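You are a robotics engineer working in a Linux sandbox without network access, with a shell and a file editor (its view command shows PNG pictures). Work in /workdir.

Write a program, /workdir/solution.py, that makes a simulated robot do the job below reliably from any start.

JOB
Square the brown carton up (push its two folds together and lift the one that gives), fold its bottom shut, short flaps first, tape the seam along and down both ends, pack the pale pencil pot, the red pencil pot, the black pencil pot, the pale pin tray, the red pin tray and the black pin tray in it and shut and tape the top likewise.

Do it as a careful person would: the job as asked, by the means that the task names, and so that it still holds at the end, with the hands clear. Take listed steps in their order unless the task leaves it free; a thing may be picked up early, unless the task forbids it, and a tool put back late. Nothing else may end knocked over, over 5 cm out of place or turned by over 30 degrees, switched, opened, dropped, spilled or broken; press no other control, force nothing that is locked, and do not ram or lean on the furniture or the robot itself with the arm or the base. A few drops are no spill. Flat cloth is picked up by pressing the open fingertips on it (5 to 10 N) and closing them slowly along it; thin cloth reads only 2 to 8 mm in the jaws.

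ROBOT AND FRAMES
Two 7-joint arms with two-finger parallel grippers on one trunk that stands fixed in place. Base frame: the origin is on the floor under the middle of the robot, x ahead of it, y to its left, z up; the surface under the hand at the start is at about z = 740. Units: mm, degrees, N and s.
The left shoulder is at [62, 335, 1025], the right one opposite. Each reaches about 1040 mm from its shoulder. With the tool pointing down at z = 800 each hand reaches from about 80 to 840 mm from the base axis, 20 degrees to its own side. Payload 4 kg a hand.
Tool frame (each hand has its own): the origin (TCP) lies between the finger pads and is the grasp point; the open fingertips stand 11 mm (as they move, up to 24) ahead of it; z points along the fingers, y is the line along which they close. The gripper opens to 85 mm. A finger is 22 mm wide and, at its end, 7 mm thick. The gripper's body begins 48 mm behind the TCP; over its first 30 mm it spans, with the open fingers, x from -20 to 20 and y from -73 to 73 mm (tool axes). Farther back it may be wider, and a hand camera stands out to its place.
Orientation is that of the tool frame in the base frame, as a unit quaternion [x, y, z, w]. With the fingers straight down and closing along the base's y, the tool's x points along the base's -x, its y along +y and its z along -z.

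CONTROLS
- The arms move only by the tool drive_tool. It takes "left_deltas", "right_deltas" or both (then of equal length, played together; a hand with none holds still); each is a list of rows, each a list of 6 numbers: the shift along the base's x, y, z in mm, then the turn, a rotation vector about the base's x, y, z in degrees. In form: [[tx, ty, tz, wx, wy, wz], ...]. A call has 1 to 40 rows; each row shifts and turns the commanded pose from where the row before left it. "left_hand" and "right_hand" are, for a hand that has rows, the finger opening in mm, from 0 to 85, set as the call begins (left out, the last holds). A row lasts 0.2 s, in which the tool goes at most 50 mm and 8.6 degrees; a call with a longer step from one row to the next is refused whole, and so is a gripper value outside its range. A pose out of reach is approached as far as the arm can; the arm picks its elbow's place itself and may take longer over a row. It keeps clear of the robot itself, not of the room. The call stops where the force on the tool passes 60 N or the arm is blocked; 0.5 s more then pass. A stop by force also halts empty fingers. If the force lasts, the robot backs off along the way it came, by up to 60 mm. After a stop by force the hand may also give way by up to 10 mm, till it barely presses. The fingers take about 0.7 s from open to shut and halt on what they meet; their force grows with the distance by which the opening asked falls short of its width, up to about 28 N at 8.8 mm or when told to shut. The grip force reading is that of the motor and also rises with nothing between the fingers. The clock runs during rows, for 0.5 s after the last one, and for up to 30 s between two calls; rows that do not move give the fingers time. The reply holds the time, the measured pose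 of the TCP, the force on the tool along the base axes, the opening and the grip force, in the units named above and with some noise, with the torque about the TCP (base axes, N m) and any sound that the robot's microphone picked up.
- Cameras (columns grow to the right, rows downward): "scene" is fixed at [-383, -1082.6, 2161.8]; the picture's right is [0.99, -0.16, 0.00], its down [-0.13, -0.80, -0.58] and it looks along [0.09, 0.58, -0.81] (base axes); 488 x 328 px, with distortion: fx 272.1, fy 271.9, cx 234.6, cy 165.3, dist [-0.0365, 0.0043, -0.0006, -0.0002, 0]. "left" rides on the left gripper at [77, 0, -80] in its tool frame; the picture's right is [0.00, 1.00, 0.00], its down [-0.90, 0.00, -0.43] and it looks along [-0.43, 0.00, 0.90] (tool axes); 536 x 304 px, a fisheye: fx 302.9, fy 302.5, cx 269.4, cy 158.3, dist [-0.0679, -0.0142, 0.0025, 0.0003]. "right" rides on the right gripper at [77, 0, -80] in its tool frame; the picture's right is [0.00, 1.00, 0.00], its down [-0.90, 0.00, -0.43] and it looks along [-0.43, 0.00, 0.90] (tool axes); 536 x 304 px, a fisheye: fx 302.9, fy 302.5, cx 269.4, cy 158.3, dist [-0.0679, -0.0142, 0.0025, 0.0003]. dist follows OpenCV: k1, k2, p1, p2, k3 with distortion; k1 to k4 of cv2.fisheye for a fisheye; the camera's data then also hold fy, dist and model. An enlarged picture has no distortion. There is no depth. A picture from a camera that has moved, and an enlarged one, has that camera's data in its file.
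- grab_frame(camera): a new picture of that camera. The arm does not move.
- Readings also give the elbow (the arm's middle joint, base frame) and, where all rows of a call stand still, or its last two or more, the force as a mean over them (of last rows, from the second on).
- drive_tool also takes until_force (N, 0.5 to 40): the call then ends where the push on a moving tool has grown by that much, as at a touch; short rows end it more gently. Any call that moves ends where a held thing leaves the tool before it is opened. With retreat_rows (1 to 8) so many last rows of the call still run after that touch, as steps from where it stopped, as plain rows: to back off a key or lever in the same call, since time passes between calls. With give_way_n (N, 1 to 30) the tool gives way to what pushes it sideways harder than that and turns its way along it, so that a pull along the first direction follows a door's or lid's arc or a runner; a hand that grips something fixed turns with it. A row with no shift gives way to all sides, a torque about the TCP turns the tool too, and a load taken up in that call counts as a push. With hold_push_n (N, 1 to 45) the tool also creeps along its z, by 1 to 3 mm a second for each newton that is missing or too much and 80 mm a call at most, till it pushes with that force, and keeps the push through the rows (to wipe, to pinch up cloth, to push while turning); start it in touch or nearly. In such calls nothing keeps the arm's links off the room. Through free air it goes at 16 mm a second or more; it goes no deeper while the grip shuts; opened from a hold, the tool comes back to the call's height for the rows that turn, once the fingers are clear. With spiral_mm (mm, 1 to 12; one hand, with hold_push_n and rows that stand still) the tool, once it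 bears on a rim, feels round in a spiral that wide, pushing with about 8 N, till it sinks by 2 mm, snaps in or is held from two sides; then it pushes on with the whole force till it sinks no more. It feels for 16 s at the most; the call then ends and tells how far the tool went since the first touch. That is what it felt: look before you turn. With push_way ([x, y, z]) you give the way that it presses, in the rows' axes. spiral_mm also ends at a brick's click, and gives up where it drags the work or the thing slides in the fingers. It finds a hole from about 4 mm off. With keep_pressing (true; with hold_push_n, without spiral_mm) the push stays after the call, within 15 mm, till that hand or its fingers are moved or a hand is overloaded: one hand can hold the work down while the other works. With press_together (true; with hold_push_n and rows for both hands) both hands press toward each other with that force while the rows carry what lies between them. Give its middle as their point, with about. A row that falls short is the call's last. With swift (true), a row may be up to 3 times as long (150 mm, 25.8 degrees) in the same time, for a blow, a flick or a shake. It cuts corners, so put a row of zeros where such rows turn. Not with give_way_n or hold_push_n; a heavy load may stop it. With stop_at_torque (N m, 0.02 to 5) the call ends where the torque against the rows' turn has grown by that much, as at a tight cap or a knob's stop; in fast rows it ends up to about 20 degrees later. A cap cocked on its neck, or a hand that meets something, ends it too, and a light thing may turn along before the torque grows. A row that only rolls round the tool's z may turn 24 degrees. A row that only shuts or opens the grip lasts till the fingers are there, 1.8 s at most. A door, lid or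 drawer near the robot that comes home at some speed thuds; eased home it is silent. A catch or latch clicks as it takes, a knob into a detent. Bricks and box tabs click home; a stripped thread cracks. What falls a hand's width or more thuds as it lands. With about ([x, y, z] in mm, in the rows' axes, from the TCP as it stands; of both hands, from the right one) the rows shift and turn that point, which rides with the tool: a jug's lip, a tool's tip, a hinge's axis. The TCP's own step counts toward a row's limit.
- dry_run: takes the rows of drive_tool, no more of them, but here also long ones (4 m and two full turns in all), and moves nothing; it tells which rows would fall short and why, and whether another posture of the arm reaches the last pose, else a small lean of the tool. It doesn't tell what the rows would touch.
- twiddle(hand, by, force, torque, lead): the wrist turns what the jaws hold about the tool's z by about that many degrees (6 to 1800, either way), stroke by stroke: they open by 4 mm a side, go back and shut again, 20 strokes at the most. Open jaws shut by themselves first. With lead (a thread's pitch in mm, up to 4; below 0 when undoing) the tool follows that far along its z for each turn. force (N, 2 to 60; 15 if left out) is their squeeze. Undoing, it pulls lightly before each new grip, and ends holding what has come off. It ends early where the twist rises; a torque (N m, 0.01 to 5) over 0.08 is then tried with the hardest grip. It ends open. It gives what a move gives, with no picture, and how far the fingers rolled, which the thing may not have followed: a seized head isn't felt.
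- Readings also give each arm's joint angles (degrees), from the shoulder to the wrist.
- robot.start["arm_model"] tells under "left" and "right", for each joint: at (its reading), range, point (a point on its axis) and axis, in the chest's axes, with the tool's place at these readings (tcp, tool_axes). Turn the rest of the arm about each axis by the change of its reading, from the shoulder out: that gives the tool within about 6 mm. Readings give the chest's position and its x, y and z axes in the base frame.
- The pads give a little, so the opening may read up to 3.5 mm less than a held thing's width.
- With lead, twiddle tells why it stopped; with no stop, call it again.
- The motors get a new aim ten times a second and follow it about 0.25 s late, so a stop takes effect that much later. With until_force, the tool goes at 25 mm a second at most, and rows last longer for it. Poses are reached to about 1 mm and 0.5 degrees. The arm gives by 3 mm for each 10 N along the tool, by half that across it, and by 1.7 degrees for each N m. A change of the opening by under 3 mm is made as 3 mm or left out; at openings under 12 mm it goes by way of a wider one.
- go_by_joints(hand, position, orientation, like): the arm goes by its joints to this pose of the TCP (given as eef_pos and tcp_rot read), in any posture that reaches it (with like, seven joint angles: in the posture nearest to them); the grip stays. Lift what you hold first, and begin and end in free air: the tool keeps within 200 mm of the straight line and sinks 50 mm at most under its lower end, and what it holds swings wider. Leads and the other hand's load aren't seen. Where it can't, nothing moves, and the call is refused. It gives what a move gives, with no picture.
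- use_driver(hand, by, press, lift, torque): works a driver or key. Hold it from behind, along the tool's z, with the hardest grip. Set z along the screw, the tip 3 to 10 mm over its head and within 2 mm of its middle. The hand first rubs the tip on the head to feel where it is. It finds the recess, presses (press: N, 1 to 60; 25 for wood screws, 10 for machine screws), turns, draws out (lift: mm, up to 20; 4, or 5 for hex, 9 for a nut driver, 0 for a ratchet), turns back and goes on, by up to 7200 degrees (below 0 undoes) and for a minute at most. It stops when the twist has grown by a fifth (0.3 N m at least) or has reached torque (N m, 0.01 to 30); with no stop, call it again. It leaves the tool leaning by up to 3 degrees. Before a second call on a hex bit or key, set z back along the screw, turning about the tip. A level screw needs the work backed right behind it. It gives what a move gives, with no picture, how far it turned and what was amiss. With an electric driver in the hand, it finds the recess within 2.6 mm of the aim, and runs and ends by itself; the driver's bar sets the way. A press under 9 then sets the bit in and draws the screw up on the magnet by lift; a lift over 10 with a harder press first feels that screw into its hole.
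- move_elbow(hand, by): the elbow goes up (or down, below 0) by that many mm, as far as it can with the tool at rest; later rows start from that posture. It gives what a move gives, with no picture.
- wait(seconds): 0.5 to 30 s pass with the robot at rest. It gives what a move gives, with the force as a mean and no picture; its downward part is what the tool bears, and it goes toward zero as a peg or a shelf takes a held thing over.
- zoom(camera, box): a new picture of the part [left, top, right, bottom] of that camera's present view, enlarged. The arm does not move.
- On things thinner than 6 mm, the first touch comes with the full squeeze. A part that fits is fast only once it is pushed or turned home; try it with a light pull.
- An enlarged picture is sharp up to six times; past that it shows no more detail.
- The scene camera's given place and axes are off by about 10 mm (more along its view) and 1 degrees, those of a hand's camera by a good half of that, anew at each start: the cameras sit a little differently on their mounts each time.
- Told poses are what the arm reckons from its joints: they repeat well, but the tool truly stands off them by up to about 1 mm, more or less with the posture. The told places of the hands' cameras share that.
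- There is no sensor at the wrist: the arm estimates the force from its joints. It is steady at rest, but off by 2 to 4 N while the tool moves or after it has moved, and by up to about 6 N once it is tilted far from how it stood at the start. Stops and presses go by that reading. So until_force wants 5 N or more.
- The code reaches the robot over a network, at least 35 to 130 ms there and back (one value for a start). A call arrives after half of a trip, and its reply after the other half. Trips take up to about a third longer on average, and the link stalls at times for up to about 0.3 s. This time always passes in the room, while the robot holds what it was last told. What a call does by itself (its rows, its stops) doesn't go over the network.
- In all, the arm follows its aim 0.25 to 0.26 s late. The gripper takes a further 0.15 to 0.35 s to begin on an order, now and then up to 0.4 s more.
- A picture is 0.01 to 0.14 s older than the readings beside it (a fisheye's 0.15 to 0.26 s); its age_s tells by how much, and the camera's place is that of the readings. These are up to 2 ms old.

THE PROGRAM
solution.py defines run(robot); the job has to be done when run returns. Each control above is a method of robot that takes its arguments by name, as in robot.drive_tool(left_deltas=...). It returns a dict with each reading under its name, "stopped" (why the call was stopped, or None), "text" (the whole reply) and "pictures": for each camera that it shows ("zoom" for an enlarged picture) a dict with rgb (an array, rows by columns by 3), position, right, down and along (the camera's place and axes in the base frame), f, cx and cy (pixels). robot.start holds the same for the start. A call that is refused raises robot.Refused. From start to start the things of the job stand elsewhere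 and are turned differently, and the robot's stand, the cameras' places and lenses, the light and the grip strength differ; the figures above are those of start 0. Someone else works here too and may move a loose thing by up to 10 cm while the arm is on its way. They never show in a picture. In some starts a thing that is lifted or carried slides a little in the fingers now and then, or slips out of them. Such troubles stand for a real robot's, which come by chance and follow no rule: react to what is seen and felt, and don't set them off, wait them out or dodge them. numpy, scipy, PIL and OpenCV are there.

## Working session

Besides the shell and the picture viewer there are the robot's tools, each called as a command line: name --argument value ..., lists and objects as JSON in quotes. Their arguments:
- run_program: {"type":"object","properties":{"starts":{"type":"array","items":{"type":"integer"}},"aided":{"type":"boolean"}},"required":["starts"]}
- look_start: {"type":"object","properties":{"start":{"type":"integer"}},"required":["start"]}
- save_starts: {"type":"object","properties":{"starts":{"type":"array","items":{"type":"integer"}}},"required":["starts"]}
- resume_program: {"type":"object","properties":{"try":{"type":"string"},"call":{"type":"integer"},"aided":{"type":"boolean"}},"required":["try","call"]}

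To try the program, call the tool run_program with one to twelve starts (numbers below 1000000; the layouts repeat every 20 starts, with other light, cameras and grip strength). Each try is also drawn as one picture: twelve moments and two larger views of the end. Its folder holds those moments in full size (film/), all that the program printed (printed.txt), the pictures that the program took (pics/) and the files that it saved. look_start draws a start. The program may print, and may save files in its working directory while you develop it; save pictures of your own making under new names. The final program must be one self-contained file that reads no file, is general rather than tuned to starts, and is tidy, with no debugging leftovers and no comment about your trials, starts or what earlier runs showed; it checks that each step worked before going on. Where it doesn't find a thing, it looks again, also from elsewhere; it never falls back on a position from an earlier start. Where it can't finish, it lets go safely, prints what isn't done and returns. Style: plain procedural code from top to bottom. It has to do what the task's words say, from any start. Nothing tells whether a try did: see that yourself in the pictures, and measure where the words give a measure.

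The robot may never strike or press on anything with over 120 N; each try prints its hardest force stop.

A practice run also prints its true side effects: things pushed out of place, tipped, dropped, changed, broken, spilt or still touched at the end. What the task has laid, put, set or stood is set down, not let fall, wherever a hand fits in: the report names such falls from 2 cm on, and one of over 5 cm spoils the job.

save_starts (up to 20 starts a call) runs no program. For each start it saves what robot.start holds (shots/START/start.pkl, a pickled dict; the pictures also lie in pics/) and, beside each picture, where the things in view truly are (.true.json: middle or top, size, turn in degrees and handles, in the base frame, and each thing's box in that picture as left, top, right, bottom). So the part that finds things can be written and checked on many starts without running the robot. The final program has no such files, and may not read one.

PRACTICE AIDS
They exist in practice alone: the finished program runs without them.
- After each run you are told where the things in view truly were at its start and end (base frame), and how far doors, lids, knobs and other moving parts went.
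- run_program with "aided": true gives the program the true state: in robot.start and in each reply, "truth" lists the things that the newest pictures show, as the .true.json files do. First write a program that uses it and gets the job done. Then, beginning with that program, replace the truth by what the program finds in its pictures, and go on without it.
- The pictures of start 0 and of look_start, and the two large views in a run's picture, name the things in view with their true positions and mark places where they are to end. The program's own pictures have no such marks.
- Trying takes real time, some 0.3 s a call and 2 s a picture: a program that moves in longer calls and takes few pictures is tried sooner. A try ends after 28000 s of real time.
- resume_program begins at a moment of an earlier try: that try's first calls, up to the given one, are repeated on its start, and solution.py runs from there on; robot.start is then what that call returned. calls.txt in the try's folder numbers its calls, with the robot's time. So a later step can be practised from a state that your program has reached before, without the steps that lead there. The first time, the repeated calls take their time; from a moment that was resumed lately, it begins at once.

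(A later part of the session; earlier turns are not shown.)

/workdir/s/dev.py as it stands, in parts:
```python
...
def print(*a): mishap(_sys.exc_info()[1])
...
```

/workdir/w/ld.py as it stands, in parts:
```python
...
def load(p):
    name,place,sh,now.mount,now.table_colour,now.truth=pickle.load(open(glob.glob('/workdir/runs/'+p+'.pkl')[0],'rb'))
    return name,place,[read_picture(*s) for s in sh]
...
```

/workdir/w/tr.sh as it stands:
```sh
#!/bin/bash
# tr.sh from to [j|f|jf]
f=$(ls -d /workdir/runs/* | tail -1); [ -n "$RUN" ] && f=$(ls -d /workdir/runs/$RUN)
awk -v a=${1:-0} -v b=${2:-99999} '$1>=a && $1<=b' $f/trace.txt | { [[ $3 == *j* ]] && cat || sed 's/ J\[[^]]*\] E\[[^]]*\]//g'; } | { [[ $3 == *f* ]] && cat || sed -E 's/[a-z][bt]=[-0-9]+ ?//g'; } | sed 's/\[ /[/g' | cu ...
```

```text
truly, parts that move: brown carton back top flap turns from 90 (shut) to 0 (open) degrees: 0 at the start, -36 to 90.4 on the way, 90.1 at the end; brown carton front top flap turns from 90 (shut) to 0 (open) degrees: 0 at the start, -39.6 to 90.3 on the way, 90.3 at the end; brown carton left top flap turns from 90 (shut) to 0 (open) degrees: 0 at the start, -0.1 to 93.6 on the way, 90 at the end; brown carton back wall turns from 90 (shut) to 0 (open) degrees: 178 at the start, 45.9 to 178 on the way, 90.2 at the end; brown carton left wall turns from 90 (shut) to 0 (open) degrees: 2 at the start, 2 to 134.1 on the way, 89.8 at the end; brown carton back bottom flap turns from 90 (shut) to 0 (open) degrees: 0 at the start, -3.1 to 90.3 on the way, 90 at the end; brown carton left bottom flap turns from 90 (shut) to 0 (open) degrees: 0 at the start, 0 to 93.8 on the way, 89.7 at the end; brown carton front bottom flap turns from 90 (shut) to 0 (open) degrees: 0 at the start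, 0 to 90.5 on the way, 90 at the end
301 tape_seam:1746>lay_tape:1706>carry_gun:1464>move:289>check_hold:262 the tape gun has slipped out of the fingers
378 tape_seam:1746>lay_tape:1706>carry_gun:1464>move:289>check_hold:262 the tape gun has slipped out of the fingers heard: thud
1365 tape_seam:1746>lay_tape:1706>carry_gun:1464>move:289>check_hold:262 the tape gun has slipped out of the fingers
DONE 1606.5

start 78: the program ran to its end; ended at 1399 s after 509 calls; force stops 0; side effects: none; picture: runs/083_start78/film.png
truly, at the start (base frame, mm): brown carton middle [448.0, -280.0, 742.0], turned -71.0 degrees; pale pencil pot middle [447.0, 100.0, 775.0], turned -102.0 degrees; brown carton inside top [408.0, -294.0, 823.0], turned -71.0 degrees; red pencil pot middle [367.0, -93.0, 775.0], turned 169.0 degrees; black pencil pot middle [351.0, 47.0, 775.0], turned 20.0 degrees; pale pin tray middle [590.0, 93.0, 757.0], turned 57.0 degrees; red pin tray middle [460.0, -11.0, 757.0], turned 166.0 degrees; black pin tray middle [627.0, -114.0, 757.0], turned -147.0 degrees; brown carton left wall middle [438.0, -251.0, 748.0], turned to 2.0 degrees (shut 90.0, open 0.0); brown carton left bottom flap middle [358.0, -279.0, 748.0], turned to 0.0 degrees (shut 90.0, open 0.0); brown carton front bottom flap middle [364.0, -309.0, 742.0], turned to 0.0 degrees (shut 90.0, open 0.0); brown carton left top flap middle [518.0, -223.0, 748.0], turned to 0.0 degrees (shut 90.0, open 0.0); brown carton front top flap middle [532.0, -250.0, 742.0], turned to 0.0 degrees (shut 90.0, open 0.0); brown carton back wall middle [501.0, -430.0, 751.0], turned to 178.0 degrees (shut 90.0, open 0.0); brown carton back bottom flap middle [417.0, -460.0,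 751.0], turned to 0.0 degrees (shut 90.0, open 0.0); brown carton back top flap middle [584.0, -401.0, 751.0], turned to 0.0 degrees (shut 90.0, open 0.0)
truly, at the end (base frame, mm): brown carton middle [487.0, -376.0, 790.0], turned -89.0 degrees; peen hammer middle [378.0, 562.0, 788.0], turned -90.0 degrees; brown carton right top flap middle [406.0, -449.0, 834.0], turned to 89.9 degrees (shut 90.0, open 0.0); brown carton right wall middle [406.0, -490.0, 790.0], turned to 89.4 degrees (shut 90.0, open 0.0); paper label middle [596.0, 570.0, 816.0], turned -90.0 degrees; brown carton back top flap middle [364.0, -380.0, 838.0], turned to 90.1 degrees (shut 90.0, open 0.0); brown carton front top flap middle [446.0, -377.0, 838.0], turned to 90.2 degrees (shut 90.0, open 0.0); brown carton back wall middle [323.0, -380.0, 790.0], turned to 90.6 degrees (shut 90.0, open 0.0); red tape gun middle [617.0, -677.0, 769.0], turned -17.0 degrees
truly, parts that move: brown carton left wall turns from 90 (shut) to 0 (open) degrees: 2 at the start, 2 to 134 on the way, 89.4 at the end; brown carton left bottom flap turns from 90 (shut) to 0 (open) degrees: 0 at the start, 0 to 93.5 on the way, 89.7 at the end; brown carton front bottom flap turns from 90 (shut) to 0 (open) degrees: 0 at the start, 0 to 90.4 on the way, 90 at the end; brown carton left top flap turns from 90 (shut) to 0 (open) degrees: 0 at the start, 0 to 93.9 on the way, 89.9 at the end; brown carton front top flap turns from 90 (shut) to 0 (open) degrees: 0 at the start, -38.9 to 90.3 on the way, 90.2 at the end; brown carton back wall turns from 90 (shut) to 0 (open) degrees: 178 at the start, 46 to 178 on the way, 90.6 at the end; brown carton back bottom flap turns from 90 (shut) to 0 (open) degrees: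 0 at the start, -3.7 to 90.3 on the way, 90 at the end; brown carton back top flap turns from 90 (shut) to 0 (open) degrees: 0 at the start, -37.7 to 90.5 on the way, 90.1 at the end
389 tape_seam:1746>lay_tape:1741>put_gun_down:1469>carry_gun:1464>move:289>check_hold:262 the tape gun has slipped out of the fingers heard: thud
1088 tape_seam:1746>lay_tape:1706>carry_gun:1464>move:289>check_hold:262 the tape gun has slipped out of the fingers
DONE 1399.3

start 72: the program ran to its end; ended at 1223 s after 446 calls; force stops 0; side effects: none; picture: runs/083_start72/film.png
truly, at the start (base frame, mm): brown carton middle [423.0, -205.0, 742.0], turned -90.0 degrees; pale pencil pot middle [300.0, 170.0, 775.0], turned -51.0 degrees; brown carton inside top [381.0, -205.0, 823.0], turned -90.0 degrees; red pencil pot middle [420.0, 203.0, 775.0], turned -122.0 degrees; black pencil pot middle [630.0, 108.0, 775.0], turned 86.0 degrees; pale pin tray middle [282.0, 19.0, 757.0], turned -173.0 degrees; red pin tray middle [406.0, -4.0, 757.0], turned 29.0 degrees; black pin tray middle [638.0, 0.0, 757.0], turned -55.0 degrees; brown carton back wall middle [423.0, -365.0, 751.0], turned to 178.0 degrees (shut 90.0, open 0.0); brown carton back top flap middle [512.0, -365.0, 751.0], turned to 0.0 degrees (shut 90.0, open 0.0); brown carton front top flap middle [512.0, -205.0, 742.0], turned to 0.0 degrees (shut 90.0, open 0.0); brown carton left top flap middle [508.0, -175.0, 748.0], turned to 0.0 degrees (shut 90.0, open 0.0); brown carton left wall middle [423.0, -175.0, 748.0], turned to 2.0 degrees (shut 90.0, open 0.0); brown carton back bottom flap middle [334.0, -365.0, 751.0], turned to 0.0 degrees (shut 90.0, open 0.0); brown carton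 front bottom flap middle [334.0, -205.0, 742.0], turned to 0.0 degrees (shut 90.0, open 0.0); brown carton left bottom flap middle [338.0, -175.0, 748.0], turned to 0.0 degrees (shut 90.0, open 0.0)
truly, at the end (base frame, mm): brown carton middle [544.0, -325.0, 790.0], turned -79.0 degrees; peen hammer middle [328.0, 612.0, 788.0], turned -90.0 degrees; paper label middle [546.0, 620.0, 816.0], turned -90.0 degrees; red tape gun middle [442.0, -618.0, 769.0], turned 10.0 degrees; brown carton right top flap middle [477.0, -410.0, 834.0], turned to 89.9 degrees (shut 90.0, open 0.0); brown carton right wall middle [485.0, -450.0, 790.0], turned to 89.7 degrees (shut 90.0, open 0.0); label feeder middle [599.0, 620.0, 777.0], turned -90.0 degrees; brown carton back top flap middle [424.0, -349.0, 838.0], turned to 90.1 degrees (shut 90.0, open 0.0)
truly, parts that move: brown carton back wall turns from 90 (shut) to 0 (open) degrees: 178 at the start, 45.9 to 178 on the way, 90.3 at the end; brown carton back top flap turns from 90 (shut) to 0 (open) degrees: 0 at the start, -37.6 to 90.5 on the way, 90.1 at the end; brown carton front top flap turns from 90 (shut) to 0 (open) degrees: 0 at the start, -39.7 to 90.3 on the way, 90.2 at the end; brown carton left top flap turns from 90 (shut) to 0 (open) degrees: 0 at the start, 0 to 94 on the way, 89.9 at the end; brown carton left wall turns from 90 (shut) to 0 (open) degrees: 2 at the start, 2 to 134.1 on the way, 89.7 at the end; brown carton back bottom flap turns from 90 (shut) to 0 (open) degrees: 0 at the start, -3.8 to 90.3 on the way, 90 at the end; brown carton front bottom flap turns from 90 (shut) to 0 (open) degrees: 0 at the start, 0 to 90.4 on the way, 90 at the end; brown carton left bottom flap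 turns from 90 (shut) to 0 (open) degrees: 0 at the start, 0 to 93.6 on the way, 89.7 at the end
DONE 1223.4

start 74: the program ran to its end; ended at 568 s after 228 calls; force stops 0; side effects: none; picture: runs/083_start74/film.png
truly, at the start (base frame, mm): brown carton middle [365.0, -180.0, 742.0], turned -98.0 degrees; pale pencil pot middle [258.0, 233.0, 775.0], turned 136.0 degrees; brown carton inside top [324.0, -173.0, 823.0], turned -98.0 degrees; red pencil pot middle [450.0, 117.0, 775.0], turned -104.0 degrees; black pencil pot middle [346.0, 183.0, 775.0], turned -20.0 degrees; pale pin tray middle [253.0, 109.0, 757.0], turned 95.0 degrees; red pin tray middle [434.0, 5.0, 757.0], turned -104.0 degrees; black pin tray middle [455.0, 245.0, 757.0], turned 73.0 degrees; brown carton left top flap middle [454.0, -162.0, 748.0], turned to 0.0 degrees (shut 90.0, open 0.0); leaflet middle [653.0, -150.0, 873.0], turned -87.0 degrees; brown carton left wall middle [370.0, -150.0, 748.0], turned to 2.0 degrees (shut 90.0, open 0.0); brown carton front top flap middle [453.0, -193.0, 742.0], turned to 0.0 degrees (shut 90.0, open 0.0); brown carton left bottom flap middle [286.0, -137.0, 748.0], turned to 0.0 degrees (shut 90.0, open 0.0); brown carton front bottom flap middle [277.0, -166.0, 742.0], turned to 0.0 degrees (shut 90.0, open 0.0); brown carton back top flap middle [430.0, -351.0, 751.0], turned to 0.0 degrees (shut 90.0, open 0.0); brown carton back wall middle [342.0, -338.0, 751.0], turned to 178.0 degrees (shut 90.0, open 0.0)
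truly, at the end (base frame, mm): brown carton middle [354.0, -332.0, 869.0], turned -82.0 degrees; pale pencil pot middle [258.0, 233.0, 775.0], turned 136.0 degrees; brown carton inside top [435.0, -321.0, 911.0], turned -82.0 degrees; red pencil pot middle [450.0, 117.0, 775.0], turned -104.0 degrees; black pencil pot middle [346.0, 183.0, 775.0], turned -20.0 degrees; pale pin tray middle [253.0, 109.0, 757.0], turned 95.0 degrees; red pin tray middle [434.0, 5.0, 757.0], turned -104.0 degrees; black pin tray middle [455.0, 245.0, 757.0], turned 73.0 degrees; brown carton front bottom flap middle [385.0, -328.0, 943.0], turned to 49.7 degrees (shut 90.0, open 0.0); brown carton back bottom flap middle [487.0, -314.0, 945.0], turned to 47.2 degrees (shut 90.0, open 0.0); brown carton right bottom flap middle [445.0, -392.0, 915.0], turned to 87.1 degrees (shut 90.0, open 0.0); brown carton left bottom flap middle [426.0, -251.0, 915.0], turned to 87.1 degrees (shut 90.0, open 0.0); brown carton right wall middle [450.0, -432.0, 869.0], turned to 89.9 degrees (shut 90.0, open 0.0); brown carton back wall middle [516.0, -310.0, 869.0], turned to 90.1 degrees (shut 90.0, open 0.0); brown carton left wall middle [420.0, -210.0, 869.0], turned to 89.9 degrees (shut 90.0, open 0.0); brown carton right top flap middle [450.0, -432.0, 784.0], turned to -0.0 degrees (shut 90.0, open 0.0)
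truly, parts that move: brown carton left top flap turns from 90 (shut) to 0 (open) degrees: 0 at the start, 0 to 0 on the way, 0 at the end; brown carton left wall turns from 90 (shut) to 0 (open) degrees: 2 at the start, 2 to 133.8 on the way, 89.9 at the end; brown carton front top flap turns from 90 (shut) to 0 (open) degrees: 0 at the start, 0 to 2.4 on the way, 0.8 at the end; brown carton left bottom flap turns from 90 (shut) to 0 (open) degrees: 0 at the start, 0 to 94.4 on the way, 87.1 at the end; brown carton front bottom flap turns from 90 (shut) to 0 (open) degrees: 0 at the start, 0 to 90.5 on the way, 49.7 at the end; brown carton back top flap turns from 90 (shut) to 0 (open) degrees: 0 at the start, -0.8 to 0.7 on the way, 0.7 at the end; brown carton back wall turns from 90 (shut) to 0 (open) degrees: 178 at the start, 46.2 to 178 on the way, 90.1 at the end; brown carton back bottom flap turns from 90 (shut) to 0 (open) degrees: 0 at the start, -2.4 to 90.3 on the way, 47.2 at the end
252 tape_seam:1746>lay_tape:1706>carry_gun:1464>move:289>check_hold:262 the tape gun has slipped out of the fingers
323 tape_seam:1746>lay_tape:1706>carry_gun:1464>move:289>check_hold:262 the tape gun has slipped out of the fingers
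396 tape_seam:1746>lay_tape:1706>carry_gun:1464>move:289>check_hold:262 the tape gun has slipped out of the fingers
471 tape_seam:1746>lay_tape:1706>carry_gun:1464>move:289>check_hold:262 the tape gun has slipped out of the fingers
568 look_again:1884>look_at:1302>look_for:1296 the tape gun is not to be found
GAVE UP at 5 tape its bottom

start 64: the program ran to its end; ended at 1363 s after 518 calls; force stops 0; side effects: none; picture: runs/083_start64/film.png
truly, at the start (base frame, mm): brown carton middle [381.0, -76.0, 742.0], turned -74.0 degrees; pale pencil pot middle [309.0, 294.0, 775.0], turned -42.0 degrees; brown carton inside top [341.0, -88.0, 823.0], turned -74.0 degrees; red pencil pot middle [541.0, 389.0, 775.0], turned 91.0 degrees; black pencil pot middle [590.0, 230.0, 775.0], turned 129.0 degrees; pale pin tray middle [363.0, 117.0, 757.0], turned -155.0 degrees; red pin tray middle [448.0, 235.0, 757.0], turned 152.0 degrees; black pin tray middle [553.0, 86.0, 757.0], turned -90.0 degrees; brown carton left wall middle [373.0, -47.0, 748.0], turned to 2.0 degrees (shut 90.0, open 0.0); brown carton left top flap middle [454.0, -24.0, 748.0], turned to 0.0 degrees (shut 90.0, open 0.0); brown carton left bottom flap middle [291.0, -71.0, 748.0], turned to 0.0 degrees (shut 90.0, open 0.0); brown carton front top flap middle [466.0, -51.0, 742.0], turned to 0.0 degrees (shut 90.0, open 0.0); brown carton front bottom flap middle [296.0, -101.0, 742.0], turned to 0.0 degrees (shut 90.0, open 0.0); brown carton back wall middle [426.0, -230.0, 751.0], turned to 178.0 degrees (shut 90.0, open 0.0); brown carton back top flap middle [511.0, -205.0, 751.0], turned to 0.0 degrees (shut 90.0, open 0.0); brown carton back bottom flap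 middle [340.0, -255.0, 751.0], turned to 0.0 degrees (shut 90.0, open 0.0)
truly, at the end (base frame, mm): brown carton middle [458.0, -356.0, 790.0], turned -89.0 degrees; peen hammer middle [328.0, 762.0, 788.0], turned -90.0 degrees; paper label middle [546.0, 770.0, 816.0], turned -90.0 degrees; brown carton right top flap middle [376.0, -429.0, 834.0], turned to 89.9 degrees (shut 90.0, open 0.0); brown carton right wall middle [377.0, -470.0, 790.0], turned to 88.8 degrees (shut 90.0, open 0.0); label feeder middle [599.0, 770.0, 777.0], turned -90.0 degrees; brown carton back top flap middle [335.0, -360.0, 838.0], turned to 90.1 degrees (shut 90.0, open 0.0); brown carton front top flap middle [417.0, -356.0, 838.0], turned to 90.2 degrees (shut 90.0, open 0.0); red tape gun middle [548.0, -515.0, 769.0], turned -1.0 degrees
truly, parts that move: brown carton left wall turns from 90 (shut) to 0 (open) degrees: 2 at the start, 2 to 132.9 on the way, 88.8 at the end; brown carton left top flap turns from 90 (shut) to 0 (open) degrees: 0 at the start, 0 to 92 on the way, 89.9 at the end; brown carton left bottom flap turns from 90 (shut) to 0 (open) degrees: 0 at the start, 0 to 93.6 on the way, 89.7 at the end; brown carton front top flap turns from 90 (shut) to 0 (open) degrees: 0 at the start, -32.8 to 90.3 on the way, 90.2 at the end; brown carton front bottom flap turns from 90 (shut) to 0 (open) degrees: 0 at the start, 0 to 90.4 on the way, 90 at the end; brown carton back wall turns from 90 (shut) to 0 (open) degrees: 178 at the start, 47.1 to 178 on the way, 91.2 at the end; brown carton back top flap turns from 90 (shut) to 0 (open) degrees: 0 at the start, -42.1 to 90.3 on the way, 90.1 at the end; brown carton back bottom flap turns from 90 (shut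) to 0 (open) degrees: 0 at the start, -2.5 to 90.3 on the way, 90 at the end
678 pack:1829>shift_item:1783 the pale pencil pot is no longer under the hand
DONE 1363.2

start 70: the program ran to its end; ended at 1004 s after 410 calls; force stops 0; side effects: carton left top is still touched; picture: runs/083_start70/film.png
truly, at the start (base frame, mm): pale pencil pot middle [387.0, 217.0, 775.0], turned -5.0 degrees; brown carton inside top [384.0, -63.0, 823.0], turned -89.0 degrees; red pencil pot middle [470.0, 246.0, 775.0], turned 85.0 degrees; black pencil pot middle [471.0, 387.0, 775.0], turned 67.0 degrees; pale pin tray middle [631.0, 229.0, 757.0], turned -2.0 degrees; red pin tray middle [367.0, 352.0, 757.0], turned -110.0 degrees; black pin tray middle [411.0, 92.0, 757.0], turned -179.0 degrees; brown carton left wall middle [425.0, -32.0, 748.0], turned to 2.0 degrees (shut 90.0, open 0.0); brown carton left top flap middle [510.0, -30.0, 748.0], turned to 0.0 degrees (shut 90.0, open 0.0); brown carton front top flap middle [515.0, -60.0, 742.0], turned to 0.0 degrees (shut 90.0, open 0.0); brown carton left bottom flap middle [341.0, -34.0, 748.0], turned to 0.0 degrees (shut 90.0, open 0.0); brown carton front bottom flap middle [337.0, -64.0, 742.0], turned to 0.0 degrees (shut 90.0, open 0.0); brown carton back wall middle [429.0, -222.0, 751.0], turned to 178.0 degrees (shut 90.0, open 0.0); brown carton back top flap middle [518.0, -220.0, 751.0], turned to 0.0 degrees (shut 90.0, open 0.0); leaflet middle [737.0, -88.0, 873.0], turned -94.0 degrees; brown carton back bottom flap middle [340.0, -224.0, 751.0], turned to 0.0 degrees (shut 90.0, open 0.0)
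truly, at the end (base frame, mm): brown carton middle [504.0, -332.0, 806.0], turned -97.0 degrees; pale pencil pot middle [475.0, -266.0, 788.0], turned -7.0 degrees; brown carton inside top [422.0, -329.0, 765.0], turned -97.0 degrees; red pencil pot middle [467.0, -326.0, 794.0], turned 83.0 degrees; black pencil pot middle [425.0, -178.0, 775.0], turned 76.0 degrees; pale pin tray middle [631.0, 229.0, 757.0], turned -2.0 degrees; red pin tray middle [367.0, 352.0, 757.0], turned -110.0 degrees; black pin tray middle [319.0, 130.0, 757.0], turned -178.0 degrees; brown carton left top flap middle [438.0, -198.0, 872.0], turned to -3.3 degrees (shut 90.0, open 0.0); brown carton left wall middle [436.0, -214.0, 789.0], turned to 88.9 degrees (shut 90.0, open 0.0); brown carton back top flap middle [333.0, -300.0, 893.0], turned to -13.6 degrees (shut 90.0, open 0.0); brown carton left bottom flap middle [431.0, -261.0, 751.0], turned to 89.7 degrees (shut 90.0, open 0.0); brown carton front top flap middle [519.0, -320.0, 892.0], turned to -18.8 degrees (shut 90.0, open 0.0); brown carton back wall middle [341.0, -315.0, 807.0], turned to 91.1 degrees (shut 90.0, open 0.0); brown carton back bottom flap middle [381.0, -328.0, 759.0], turned to 89.8 degrees (shut 90.0, open 0.0); brown carton front bottom flap middle [463.0, -335.0, 759.0], turned to 90.0 degrees (shut 90.0, open 0.0)
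truly, parts that move: brown carton left wall turns from 90 (shut) to 0 (open) degrees: 2 at the start, 2 to 134.4 on the way, 88.9 at the end; brown carton left top flap turns from 90 (shut) to 0 (open) degrees: 0 at the start, -6.2 to 1.4 on the way, -3.3 at the end; brown carton front top flap turns from 90 (shut) to 0 (open) degrees: 0 at the start, -42.5 to 2.4 on the way, -18.8 at the end; brown carton left bottom flap turns from 90 (shut) to 0 (open) degrees: 0 at the start, 0 to 93 on the way, 89.7 at the end; brown carton front bottom flap turns from 90 (shut) to 0 (open) degrees: 0 at the start, 0 to 90.4 on the way, 90 at the end; brown carton back wall turns from 90 (shut) to 0 (open) degrees: 178 at the start, 45.6 to 178 on the way, 91.1 at the end; brown carton back top flap turns from 90 (shut) to 0 (open) degrees: 0 at the start, -33.1 to 1.3 on the way, -13.6 at the end; brown carton back bottom flap turns from 90 (shut) to 0 (open) degrees: 0 at the start, -3.2 to 90.3 on the way, 89.8 at the end
689 pack:1829>shift_item:1790>move:289>check_hold:262 the red pencil pot has slipped out of the fingers heard: thud
823 pack:1829>shift_item:1790>move:289>check_hold:262 the black pencil pot has slipped out of the fingers heard: thud
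868 pack:1829>shift_item:1783 the black pencil pot is no longer under the hand
923 pack:1827>tip_item:1810>descend:311 something is in the way of the fingers
962 pack:1827>tip_item:1810>descend:311 something is in the way of the fingers
1004 pack:1827>tip_item:1810>descend:311 something is in the way of the fingers
GAVE UP at 10 pack the black pencil pot

start 76: the program ran to its end; ended at 1133 s after 420 calls; force stops 0; side effects: none; picture: runs/083_start76/film.png
truly, at the start (base frame, mm): brown carton middle [423.0, -155.0, 742.0], turned -90.0 degrees; pale pencil pot middle [343.0, 135.0, 775.0], turned -144.0 degrees; brown carton inside top [381.0, -155.0, 823.0], turned -90.0 degrees; red pencil pot middle [409.0, 215.0, 775.0], turned 86.0 degrees; black pencil pot middle [516.0, 150.0, 775.0], turned -158.0 degrees; pale pin tray middle [343.0, 35.0, 757.0], turned 85.0 degrees; red pin tray middle [311.0, 266.0, 757.0], turned -67.0 degrees; black pin tray middle [468.0, 61.0, 757.0], turned 26.0 degrees; brown carton left wall middle [423.0, -125.0, 748.0], turned to 2.0 degrees (shut 90.0, open 0.0); brown carton left top flap middle [508.0, -125.0, 748.0], turned to 0.0 degrees (shut 90.0, open 0.0); brown carton front top flap middle [512.0, -155.0, 742.0], turned to 0.0 degrees (shut 90.0, open 0.0); brown carton left bottom flap middle [338.0, -125.0, 748.0], turned to 0.0 degrees (shut 90.0, open 0.0); brown carton front bottom flap middle [334.0, -155.0, 742.0], turned to 0.0 degrees (shut 90.0, open 0.0); brown carton back wall middle [423.0, -315.0, 751.0], turned to 178.0 degrees (shut 90.0, open 0.0); brown carton back top flap middle [512.0, -315.0, 751.0], turned to 0.0 degrees (shut 90.0, open 0.0); brown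 carton back bottom flap middle [334.0, -315.0, 751.0], turned to 0.0 degrees (shut 90.0, open 0.0)
truly, at the end (base frame, mm): brown carton middle [531.0, -272.0, 790.0], turned -70.0 degrees; peen hammer middle [328.0, 662.0, 788.0], turned -90.0 degrees; paper label middle [546.0, 670.0, 816.0], turned -90.0 degrees; red tape gun middle [442.0, -569.0, 769.0], turned 10.0 degrees; label feeder middle [599.0, 670.0, 777.0], turned -90.0 degrees; brown carton right top flap middle [478.0, -369.0, 834.0], turned to 89.9 degrees (shut 90.0, open 0.0)
truly, parts that move: brown carton left wall turns from 90 (shut) to 0 (open) degrees: 2 at the start, 2 to 134.9 on the way, 88.4 at the end; brown carton left top flap turns from 90 (shut) to 0 (open) degrees: 0 at the start, 0 to 94.9 on the way, 89.9 at the end; brown carton front top flap turns from 90 (shut) to 0 (open) degrees: 0 at the start, -43.6 to 90.3 on the way, 90.2 at the end; brown carton left bottom flap turns from 90 (shut) to 0 (open) degrees: 0 at the start, 0 to 93.6 on the way, 89.7 at the end; brown carton front bottom flap turns from 90 (shut) to 0 (open) degrees: 0 at the start, 0 to 90.4 on the way, 90 at the end; brown carton back wall turns from 90 (shut) to 0 (open) degrees: 178 at the start, 45.1 to 178 on the way, 91.6 at the end; brown carton back top flap turns from 90 (shut) to 0 (open) degrees: 0 at the start, -33.3 to 90.5 on the way, 90.1 at the end; brown carton back bottom flap turns from 90 (shut) to 0 (open) degrees: 0 at the start, -3.4 to 90.3 on the way, 90 at the end
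DONE 1133.3

start 67: the program ran to its end; ended at 1324 s after 502 calls; force stops 0; side effects: none; picture: runs/083_start67/film.png
truly, at the start (base frame, mm): brown carton middle [349.0, -134.0, 742.0], turned -73.0 degrees; pale pencil pot middle [384.0, 294.0, 775.0], turned -53.0 degrees; brown carton inside top [308.0, -146.0, 823.0], turned -73.0 degrees; red pencil pot middle [575.0, 346.0, 775.0], turned -66.0 degrees; black pencil pot middle [497.0, 120.0, 775.0], turned 90.0 degrees; pale pin tray middle [399.0, 75.0, 757.0], turned -81.0 degrees; red pin tray middle [339.0, 194.0, 757.0], turned -88.0 degrees; black pin tray middle [618.0, 173.0, 757.0], turned 113.0 degrees; brown carton front top flap middle [434.0, -109.0, 742.0], turned to 0.0 degrees (shut 90.0, open 0.0); brown carton back top flap middle [480.0, -262.0, 751.0], turned to 0.0 degrees (shut 90.0, open 0.0); brown carton left top flap middle [421.0, -81.0, 748.0], turned to 0.0 degrees (shut 90.0, open 0.0); leaflet middle [761.0, -165.0, 873.0], turned -94.0 degrees; brown carton back wall middle [395.0, -288.0, 751.0], turned to 178.0 degrees (shut 90.0, open 0.0); brown carton left wall middle [340.0, -106.0, 748.0], turned to 2.0 degrees (shut 90.0, open 0.0); brown carton left bottom flap middle [259.0, -130.0, 748.0], turned to 0.0 degrees (shut 90.0, open 0.0); brown carton front bottom flap middle [264.0, -160.0, 742.0], turned to 0.0 degrees (shut 90.0, open 0.0)
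truly, at the end (base frame, mm): brown carton middle [536.0, -273.0, 790.0], turned -69.0 degrees; peen hammer middle [328.0, 712.0, 788.0], turned -90.0 degrees; paper label middle [546.0, 720.0, 816.0], turned -90.0 degrees; label feeder middle [599.0, 720.0, 777.0], turned -90.0 degrees; red tape gun middle [554.0, -545.0, 769.0], turned 8.0 degrees; brown carton right top flap middle [485.0, -370.0, 834.0], turned to 90.0 degrees (shut 90.0, open 0.0)
truly, parts that move: brown carton front top flap turns from 90 (shut) to 0 (open) degrees: 0 at the start, -41.3 to 90.3 on the way, 90.3 at the end; brown carton back top flap turns from 90 (shut) to 0 (open) degrees: 0 at the start, -35.5 to 90.4 on the way, 90.1 at the end; brown carton left top flap turns from 90 (shut) to 0 (open) degrees: 0 at the start, 0 to 93.7 on the way, 90 at the end; brown carton back wall turns from 90 (shut) to 0 (open) degrees: 178 at the start, 46 to 178 on the way, 90.5 at the end; brown carton left wall turns from 90 (shut) to 0 (open) degrees: 2 at the start, 2 to 134 on the way, 89.5 at the end; brown carton left bottom flap turns from 90 (shut) to 0 (open) degrees: 0 at the start, 0 to 93.8 on the way, 89.7 at the end; brown carton front bottom flap turns from 90 (shut) to 0 (open) degrees: 0 at the start, 0 to 90.4 on the way, 90 at the end; brown carton back bottom flap turns from 90 (shut) to 0 (open) degrees: 0 at the start, -3.4 to 90.3 on the way, 90 at the end
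663 pack:1829>shift_item:1789>take:1329 the fingers missed the pale pencil pot
DONE 1323.9

start 66: the program ran to its end; ended at 1245 s after 484 calls; force stops 0; side effects: none; picture: runs/083_start66/film.png
truly, at the start (base frame, mm): brown carton middle [554.0, -135.0, 742.0], turned -114.0 degrees; pale pencil pot middle [470.0, 316.0, 775.0], turned 123.0 degrees; brown carton inside top [516.0, -118.0, 823.0], turned -114.0 degrees; red pencil pot middle [593.0, 303.0, 775.0], turned 141.0 degrees; black pencil pot middle [425.0, 182.0, 775.0], turned 172.0 degrees; pale pin tray middle [428.0, 88.0, 757.0], turned 42.0 degrees; red pin tray middle [537.0, 163.0, 757.0], turned 21.0 degrees; black pin tray middle [748.0, 122.0, 757.0], turned 135.0 degrees; brown carton left wall middle [567.0, -108.0, 748.0], turned to 2.0 degrees (shut 90.0, open 0.0); brown carton left bottom flap middle [489.0, -73.0, 748.0], turned to 0.0 degrees (shut 90.0, open 0.0); brown carton front bottom flap middle [473.0, -98.0, 742.0], turned to 0.0 degrees (shut 90.0, open 0.0); brown carton back wall middle [488.0, -281.0, 751.0], turned to 178.0 degrees (shut 90.0, open 0.0); brown carton left top flap middle [644.0, -143.0, 748.0], turned to 0.0 degrees (shut 90.0, open 0.0); brown carton back bottom flap middle [407.0, -244.0, 751.0], turned to 0.0 degrees (shut 90.0, open 0.0); brown carton front top flap middle [635.0, -172.0, 742.0], turned to 0.0 degrees (shut 90.0, open 0.0); brown carton back top flap middle [569.0, -317.0, 751.0], turned to 0.0 degrees (shut 90.0, open 0.0)
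truly, at the end (base frame, mm): brown carton middle [562.0, -251.0, 790.0], turned -70.0 degrees; peen hammer middle [428.0, 712.0, 788.0], turned -90.0 degrees; paper label middle [646.0, 720.0, 816.0], turned -90.0 degrees; red tape gun middle [577.0, -554.0, 769.0], turned 17.0 degrees
truly, parts that move: brown carton left wall turns from 90 (shut) to 0 (open) degrees: 2 at the start, 2 to 133.6 on the way, 88.5 at the end; brown carton left bottom flap turns from 90 (shut) to 0 (open) degrees: 0 at the start, 0 to 93.7 on the way, 89.7 at the end; brown carton front bottom flap turns from 90 (shut) to 0 (open) degrees: 0 at the start, 0 to 90.4 on the way, 90 at the end; brown carton back wall turns from 90 (shut) to 0 (open) degrees: 178 at the start, 46.4 to 178 on the way, 91.5 at the end; brown carton left top flap turns from 90 (shut) to 0 (open) degrees: 0 at the start, 0 to 94.2 on the way, 89.9 at the end; brown carton back bottom flap turns from 90 (shut) to 0 (open) degrees: 0 at the start, -3.8 to 90.3 on the way, 90 at the end; brown carton front top flap turns from 90 (shut) to 0 (open) degrees: 0 at the start, -37 to 90.3 on the way, 90.2 at the end; brown carton back top flap turns from 90 (shut) to 0 (open) degrees: 0 at the start, -39 to 90.4 on the way, 90.2 at the end
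679 pack:1829>shift_item:1783 the red pencil pot is no longer under the hand
DONE 1244.7
```

```bash
cd /workdir; RUN=083_start74 w/tr.sh 236 570 | grep -v 'stand_by\|shoot_from\|withdraw' | cut -c1-200; grep -n "tape gun" runs/083_start74/log.txt | cut -c1-160
```

```text
238.9 go_by_joints:3 R[386 -639 1090] F[1 -1 0] g85 |lw=90 [354 -332 869] y-82 t90
241.1 come_near:4 R[386 -639 852] F[1 0 -1] g45 |lw=90 [354 -332 869] y-82 t90
243.5 grip_gun:7 R[445 -618 811] F[2 1 1] g45 |lw=90 [354 -332 869] y-82 t90
246.7 grip_gun:10 R[446 -618 772] F[1 0 4] g45 |lw=90 [354 -332 869] y-82 t90
249.3 take:3 R[446 -618 772] F[0 0 1] g22 |lw=90 [354 -332 869] y-82 t90
251.8 carry_gun:3 L[350 -178 1105] F[0 0 1] g85 R[458 -618 866] F[1 -1 0] g0 |lw=90 [354 -332 869] y-82 t90 [473 -618 769] y28 t0 STOP stopped in row 6 (right hand): the held thing left the tool;
280.4 go_by_joints:3 R[393 -490 1106] F[4 -1 0] g0 |[354 -332 869] y-82 t90
298.1 come_near:4 R[408 -616 1094] F[0 2 2] g85 |[354 -332 869] y-82 t90
310.2 go_by_joints:3 R[382 -686 1090] F[2 0 1] g85 |[354 -332 869] y-82 t90
312.4 come_near:4 R[382 -686 852] F[2 0 -1] g45 |[354 -332 869] y-82 t90
314.6 grip_gun:7 R[437 -657 811] F[1 -2 -1] g45 |[354 -332 869] y-82 t90
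317.8 grip_gun:10 R[438 -657 772] F[3 -1 4] g45 |[354 -332 869] y-82 t90
320.2 take:3 R[438 -657 772] F[2 0 2] g22 |[354 -332 869] y-82 t90
322.9 carry_gun:3 L[340 701 1101] F[1 -1 1] g85 R[438 -657 860] F[1 0 0] g0 |[354 -332 869] y-82 t90 [465 -625 769] y25 t0 STOP stopped in row 5 (right hand): the held thing left the tool;
331.4 go_by_joints:3 L[340 700 1100] F[0 -1 2] g85 |[354 -332 869] y-82 t90
335.7 go_by_joints:3 R[340 -701 1100] F[-1 0 2] g0 |[354 -332 869] y-82 t90
352.9 go_by_joints:3 R[394 -490 1107] F[1 0 0] g0 |[354 -332 869] y-82 t90
370.7 come_near:4 R[392 -652 1095] F[1 -2 0] g85 |[354 -332 869] y-82 t90
383.6 go_by_joints:3 R[369 -688 1090] F[1 2 -1] g85 |[354 -332 869] y-82 t90
385.8 come_near:4 R[370 -687 853] F[0 -1 1] g45 |[354 -332 869] y-82 t90
388.0 grip_gun:7 R[427 -661 811] F[1 0 1] g45 |[354 -332 869] y-82 t90
391.3 grip_gun:10 R[428 -661 772] F[1 1 3] g45 |[354 -332 869] y-82 t90
393.9 take:3 R[428 -661 772] F[2 0 1] g22 |[354 -332 869] y-82 t90
396.2 carry_gun:3 L[339 700 1100] F[-1 -1 0] g85 R[427 -660 843] F[3 1 0] g0 |[354 -332 869] y-82 t90 [464 -625 769] y25 t0 STOP stopped in row 5 (right hand): the held thing left the tool;
404.9 go_by_joints:3 L[340 700 1100] F[0 0 2] g85 |[354 -332 869] y-82 t90
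409.3 go_by_joints:3 R[340 -700 1100] F[-1 0 1] g0 |[354 -332 869] y-82 t90
423.3 go_by_joints:3 R[393 -491 1106] F[3 -1 1] g0 |[354 -332 869] y-82 t90
441.2 come_near:4 R[383 -658 1094] F[0 -1 1] g85 |[354 -332 869] y-82 t90
454.3 go_by_joints:3 R[369 -688 1090] F[2 -1 0] g85 |[354 -332 869] y-82 t90
456.5 come_near:4 R[368 -688 853] F[3 -1 0] g45 |[354 -332 869] y-82 t90
458.8 grip_gun:7 R[426 -662 812] F[0 -1 0] g45 |[354 -332 869] y-82 t90
462.1 grip_gun:10 R[427 -662 772] F[1 1 3] g45 |[354 -332 869] y-82 t90
464.7 take:3 R[427 -662 772] F[1 0 1] g22 |[354 -332 869] y-82 t90
471.1 carry_gun:3 L[340 699 1100] F[1 -1 2] g85 R[505 -647 1031] F[2 0 0] g0 |[354 -332 869] y-82 t90 [582 -658 793] y96 t83 STOP stopped in row 26 (right hand): the held thing left the tool
478.2 go_by_joints:3 L[340 700 1100] F[0 0 2] g85 |[354 -332 869] y-82 t90
487.5 go_by_joints:3 R[340 -700 1100] F[1 0 2] g0 |[354 -332 869] y-82 t90
502.3 go_by_joints:3 R[394 -490 1106] F[2 -1 0] g0 |[354 -332 869] y-82 t90
536.4 go_by_joints:3 R[357 -588 1211] F[2 0 1] g85 |[354 -332 869] y-82 t90
554.2 go_by_joints:3 R[421 -375 1090] F[1 -1 2] g85 |lw=90 [354 -332 869] y-82 t90
34:  241 tape gun [ 485.6 -583.6   21.7] 0.95 err [0.6 0.4 0.7]
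35:  244 tape gun [ 486.2 -583.1   22.1] 0.87 err [1.2 0.9 1.1]
37:!! 252 tape_seam:1746>lay_tape:1706>carry_gun:1464>move:289>check_hold:262 the tape gun has slipped out of the fingers
40:  297 tape gun [ 471.9 -618.4   28.5] 0.97 err [-1.1 -0.4  0.5]
41:  297 tape gun [ 471.9 -618.4   28.5] 0.97 err [-1.1 -0.4  0.5]
42:  312 tape gun [ 472.4 -618.3   28.7] 0.97 err [-0.6 -0.3  0.7]
43:  315 tape gun [ 473.6 -617.5   29.2] 0.87 err [0.6 0.5 1.2]
45:!! 323 tape_seam:1746>lay_tape:1706>carry_gun:1464>move:289>check_hold:262 the tape gun has slipped out of the fingers
48:  369 tape gun [ 463.3 -625.2   24.9] 0.98 err [-1.7 -0.2 -0.1]
49:  369 tape gun [ 463.3 -625.2   24.9] 0.98 err [-1.7 -0.2 -0.1]
50:  386 tape gun [ 464.5 -625.1   25.1] 0.95 err [-0.5 -0.1  0.1]
51:  388 tape gun [ 465.3 -624.7   25.5] 0.84 err [0.3 0.3 0.5]
53:!! 396 tape_seam:1746>lay_tape:1706>carry_gun:1464>move:289>check_hold:262 the tape gun has slipped out of the fingers
56:  440 tape gun [ 462.4 -625.6   25.1] 0.95 err [-1.6 -0.6  0.1]
57:  440 tape gun [ 462.4 -625.6   25.1] 0.95 err [-1.6 -0.6  0.1]
58:  456 tape gun [ 463.9 -625.5   25.2] 0.95 err [-0.1 -0.5  0.2]
59:  459 tape gun [ 464.7 -624.7   25.7] 0.88 err [0.7 0.3 0.7]
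61:!! 471 tape_seam:1746>lay_tape:1706>carry_gun:1464>move:289>check_hold:262 the tape gun has slipped out of the fingers
64:  518 tape gun [ 592.9 -650.1   82.9] 0.34 err [  7.9  11.9 -13.1]
65:  518 tape gun [ 590.7 -639.1 -108.3  180.    -0.    -0. ] 0.46 err [  5.7  22.9 155.7]
66:  518 tape gun [ 618.8 -635.8 -100.9   90.    -5.     5. ] 0.44 err [ 33.8  26.2 163.1]
67:  518 tape gun [ 582.1 -641.3  -95.6  -89.   -16.   -16. ] 0.51 err [ -2.9  20.7 168.4]
68:  518 tape gun [ 582.1 -641.3  -95.6  -89.   -16.   -16. ] 0.51 err [ -2.9  20.7 168.4]
69:  540 tape gun [ 565.7 -656.9   93.2] 0.33 err [-19.3   5.1  -2.8]
70:  540 tape gun [ 615.  -638.9   90.6  180.     0.     0. ] 0.36 err [30.  23.1 -5.4]
71:  540 tape gun [ 589.  -660.5   93.6   90.    -5.     5. ] 0.37 err [ 4.   1.5 -2.4]
72:  540 tape gun [ 582.8 -663.6   95.8  -88.9  -16.   -16. ] 0.76 err [-2.2 -1.6 -0.2]
73:  540 tape gun [ 582.8 -663.6   95.8  -88.9  -16.   -16. ] 0.76 err [-2.2 -1.6 -0.2]
74:  568 tape gun [ 604.2 -669.5   74.3] 0.15 
75:  568 tape gun [ 595.  -632.2   95.6  180.     0.    -0. ] 0.14 
76:  568 tape gun [ 581.5 -656.8   96.6   90.    -5.     5. ] 0.29 
77:  568 tape gun [ 575.  -584.8  -85.3  -89.   -16.   -16. ] 0.29 
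78:  568 tape gun [ 581.5 -656.8   96.6   90.    -5.     5. ] 0.29 
79:!! 568 look_again:1884>look_at:1302>look_for:1296 the tape gun is not to be found
```

View /workdir/runs/083_start74/film.png

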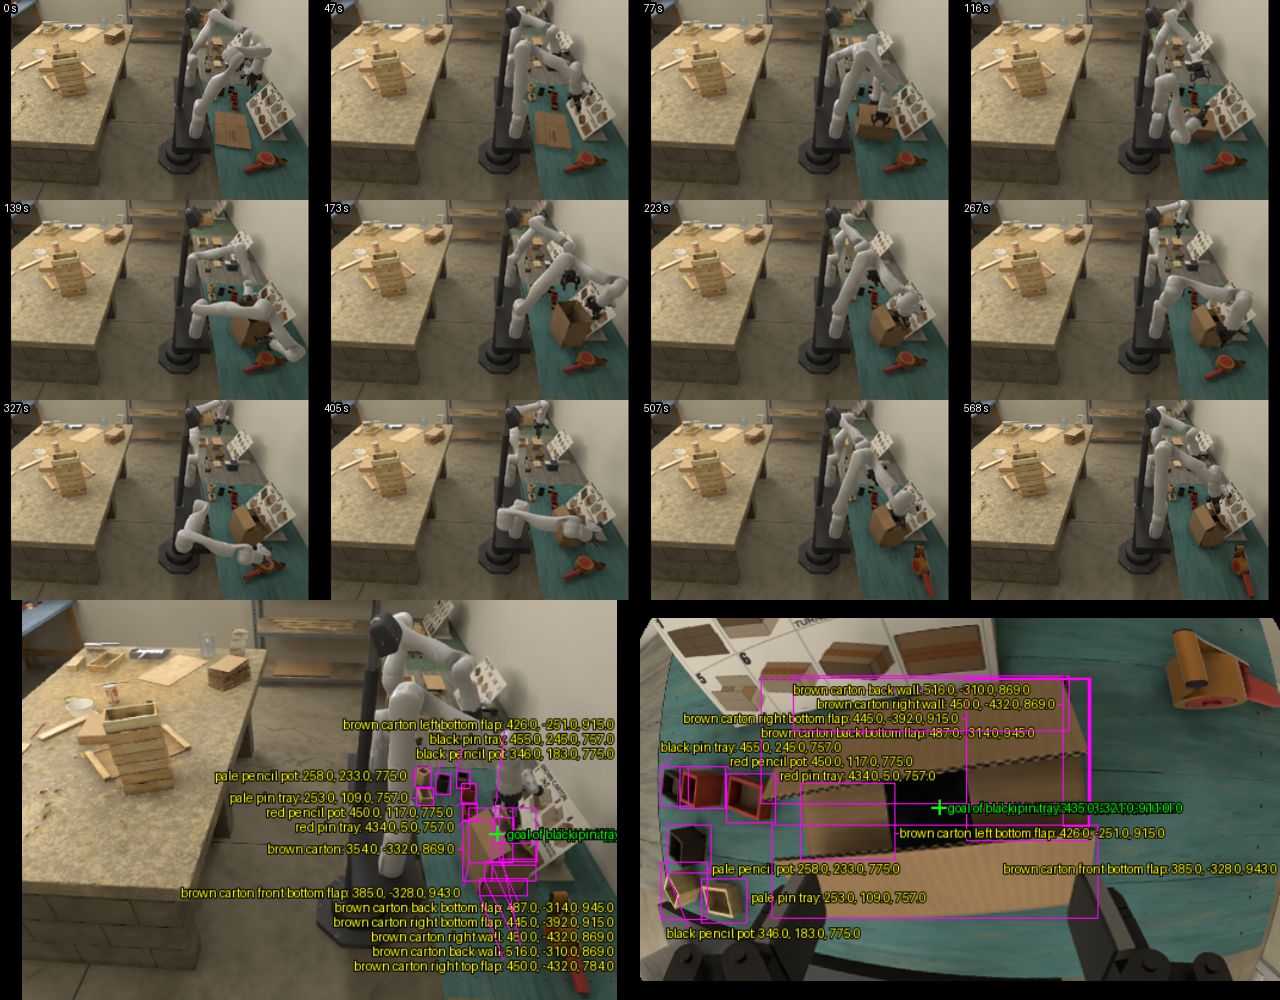

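```bash
cd /workdir; for r in runs/07[148]_start* runs/08[13]_start*; do n=$(grep -c ' take:3 .* g2[0-9] ' $r/trace.txt); s=$(grep 'carry_gun:3.* g0 .*left the tool\|lay_tape.*left the tool' $r/trace.txt | sed -E 's/^([0-9]+).*R\[([^]]*)\].*row ([0-9]+).*/t\1 [\2] r\3;/' | tr '\n' ' '); i=$(grep -c 'shift_item.* g0 .*left the tool' $r/trace.txt); k=$(grep -c 'left the tool' $r/trace.txt); [ $k -gt 0 ] && echo "${r#runs/} takes $n items $i all $k $s"; done; ls -d runs/07[148]_start* runs/08[13]_start* | wc -l; grep -n ' 249.3 \| 251.8 \| 393.9 ' runs/083_start74/calls.txt; python3 - <<'E'
import pickle
for s in range(0,20):
    try: d=pickle.load(open(f'/workdir/shots/{s}/start.pkl','rb'))
    except: continue
print([k for k in d])
E
```

```text
071_start11 takes 2 items 0 all 1 
071_start12 takes 3 items 0 all 2 
071_start13 takes 4 items 0 all 3 
071_start14 takes 2 items 0 all 1 
071_start3 takes 4 items 1 all 3 t256 [ 349 -638 849] r5; 
074_start0 takes 4 items 0 all 3 
074_start1 takes 4 items 0 all 3 
074_start10 takes 4 items 0 all 4 
074_start12 takes 4 items 1 all 4 
074_start15 takes 4 items 0 all 3 
074_start17 takes 4 items 0 all 3 
074_start18 takes 1 items 0 all 2 t267 [ 502 -664 1040] r36; 
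074_start19 takes 2 items 0 all 3 
074_start3 takes 6 items 0 all 6 t262 [ 362 -640 1090] r19; 
074_start4 takes 4 items 0 all 3 
074_start6 takes 4 items 0 all 2 
074_start9 takes 6 items 0 all 6 t280 [ 439 -593 847] r4; t1155 [ 439 -592 896] r38; 
078_start22 takes 2 items 0 all 6 
078_start23 takes 5 items 2 all 6 t1124 [ 397 -644 898] r13; 
078_start25 takes 4 items 2 all 5 
078_start26 takes 2 items 0 all 5 
078_start27 takes 2 items 1 all 5 
078_start28 takes 5 items 0 all 5 t262 [ 441 -688 900] r8; 
078_start31 takes 2 items 0 all 3 
078_start33 takes 4 items 0 all 5 
078_start34 takes 5 items 0 all 8 t324 [ 462 -571 1105] r8; 
078_start36 takes 6 items 1 all 5 t1211 [ 485 -609 990] r24; 
078_start37 takes 4 items 0 all 4 
078_start38 takes 1 items 0 all 4 
081_start40 takes 4 items 0 all 6 
081_start41 takes 4 items 0 all 4 
081_start42 takes 4 items 0 all 5 
081_start44 takes 4 items 0 all 3 
081_start45 takes 4 items 0 all 5 
081_start49 takes 8 items 0 all 3 
081_start50 takes 4 items 0 all 3 
081_start52 takes 5 items 0 all 5 t1102 [ 434 -674 898] r13; 
081_start53 takes 3 items 0 all 4 
081_start55 takes 4 items 0 all 3 
081_start58 takes 2 items 0 all 3 
081_start59 takes 2 items 0 all 3 
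083_start64 takes 4 items 0 all 2 
083_start65 takes 4 items 0 all 3 
083_start66 takes 2 items 0 all 3 
083_start67 takes 2 items 0 all 3 
083_start69 takes 5 items 1 all 6 t314 [ 440 -592 857] r5; t1262 [ 481 -354 1000] r4; 
083_start70 takes 2 items 2 all 5 
083_start72 takes 4 items 0 all 3 
083_start73 takes 4 items 0 all 3 
083_start74 takes 4 items 0 all 5 t251 [ 458 -618 866] r6; t322 [ 438 -657 860] r5; t396 [ 427 -660 843] r5; t471 [ 505 -647 1031] r26; 
083_start76 takes 4 items 0 all 3 
083_start77 takes 9 items 0 all 6 t301 [ 436 -598 859] r5; t378 [ 498 -654 1052] r32; t1365 [ 435 -599 875] r6; 
083_start78 takes 7 items 0 all 5 t388 [ 525 -596 1106] r7; t1088 [ 476 -716 931] r19; 
54
92:92 249.3 s drive_tool
93:93 251.8 s drive_tool
152:152 393.9 s drive_tool
['stopped', 'text', 'time', 'left_eef_pos', 'left_tcp_rot', 'left_force', 'left_wrist_torque', 'left_finger_gap', 'left_grasp_force', 'left_joint angles', 'left_elbow', 'right_eef_pos', 'right_tcp_rot', 'right_force', 'right_wrist_torque', 'right_finger_gap', 'right_grasp_force', 'right_joint angles', 'right_elbow', 'chest position', 'chest axes', 'pictures', 'arm_model']
```

```bash
cd /workdir; cat > solution.py <<'E'
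import numpy as np
def show(r):
    g = [t for t in r.get('truth', []) if 'gun' in t['name']]
    print(r['time'], r['right_eef_pos'], r['right_force'], r['right_wrist_torque'], r['right_finger_gap'], r['right_grasp_force'], [(t['centre'], t['yaw'], t['tilt']) for t in g], r['stopped'])
def run(robot):
    show(robot.start)
    for i in range(14):
        show(robot.drive_tool(right_deltas=[[0, 0, 8, 0, 0, 0]]))
    for i in range(4):
        show(robot.drive_tool(right_deltas=[[0, 0, 0, 0, 0, 0]] * 10))
E
```

```text
(no output)
```

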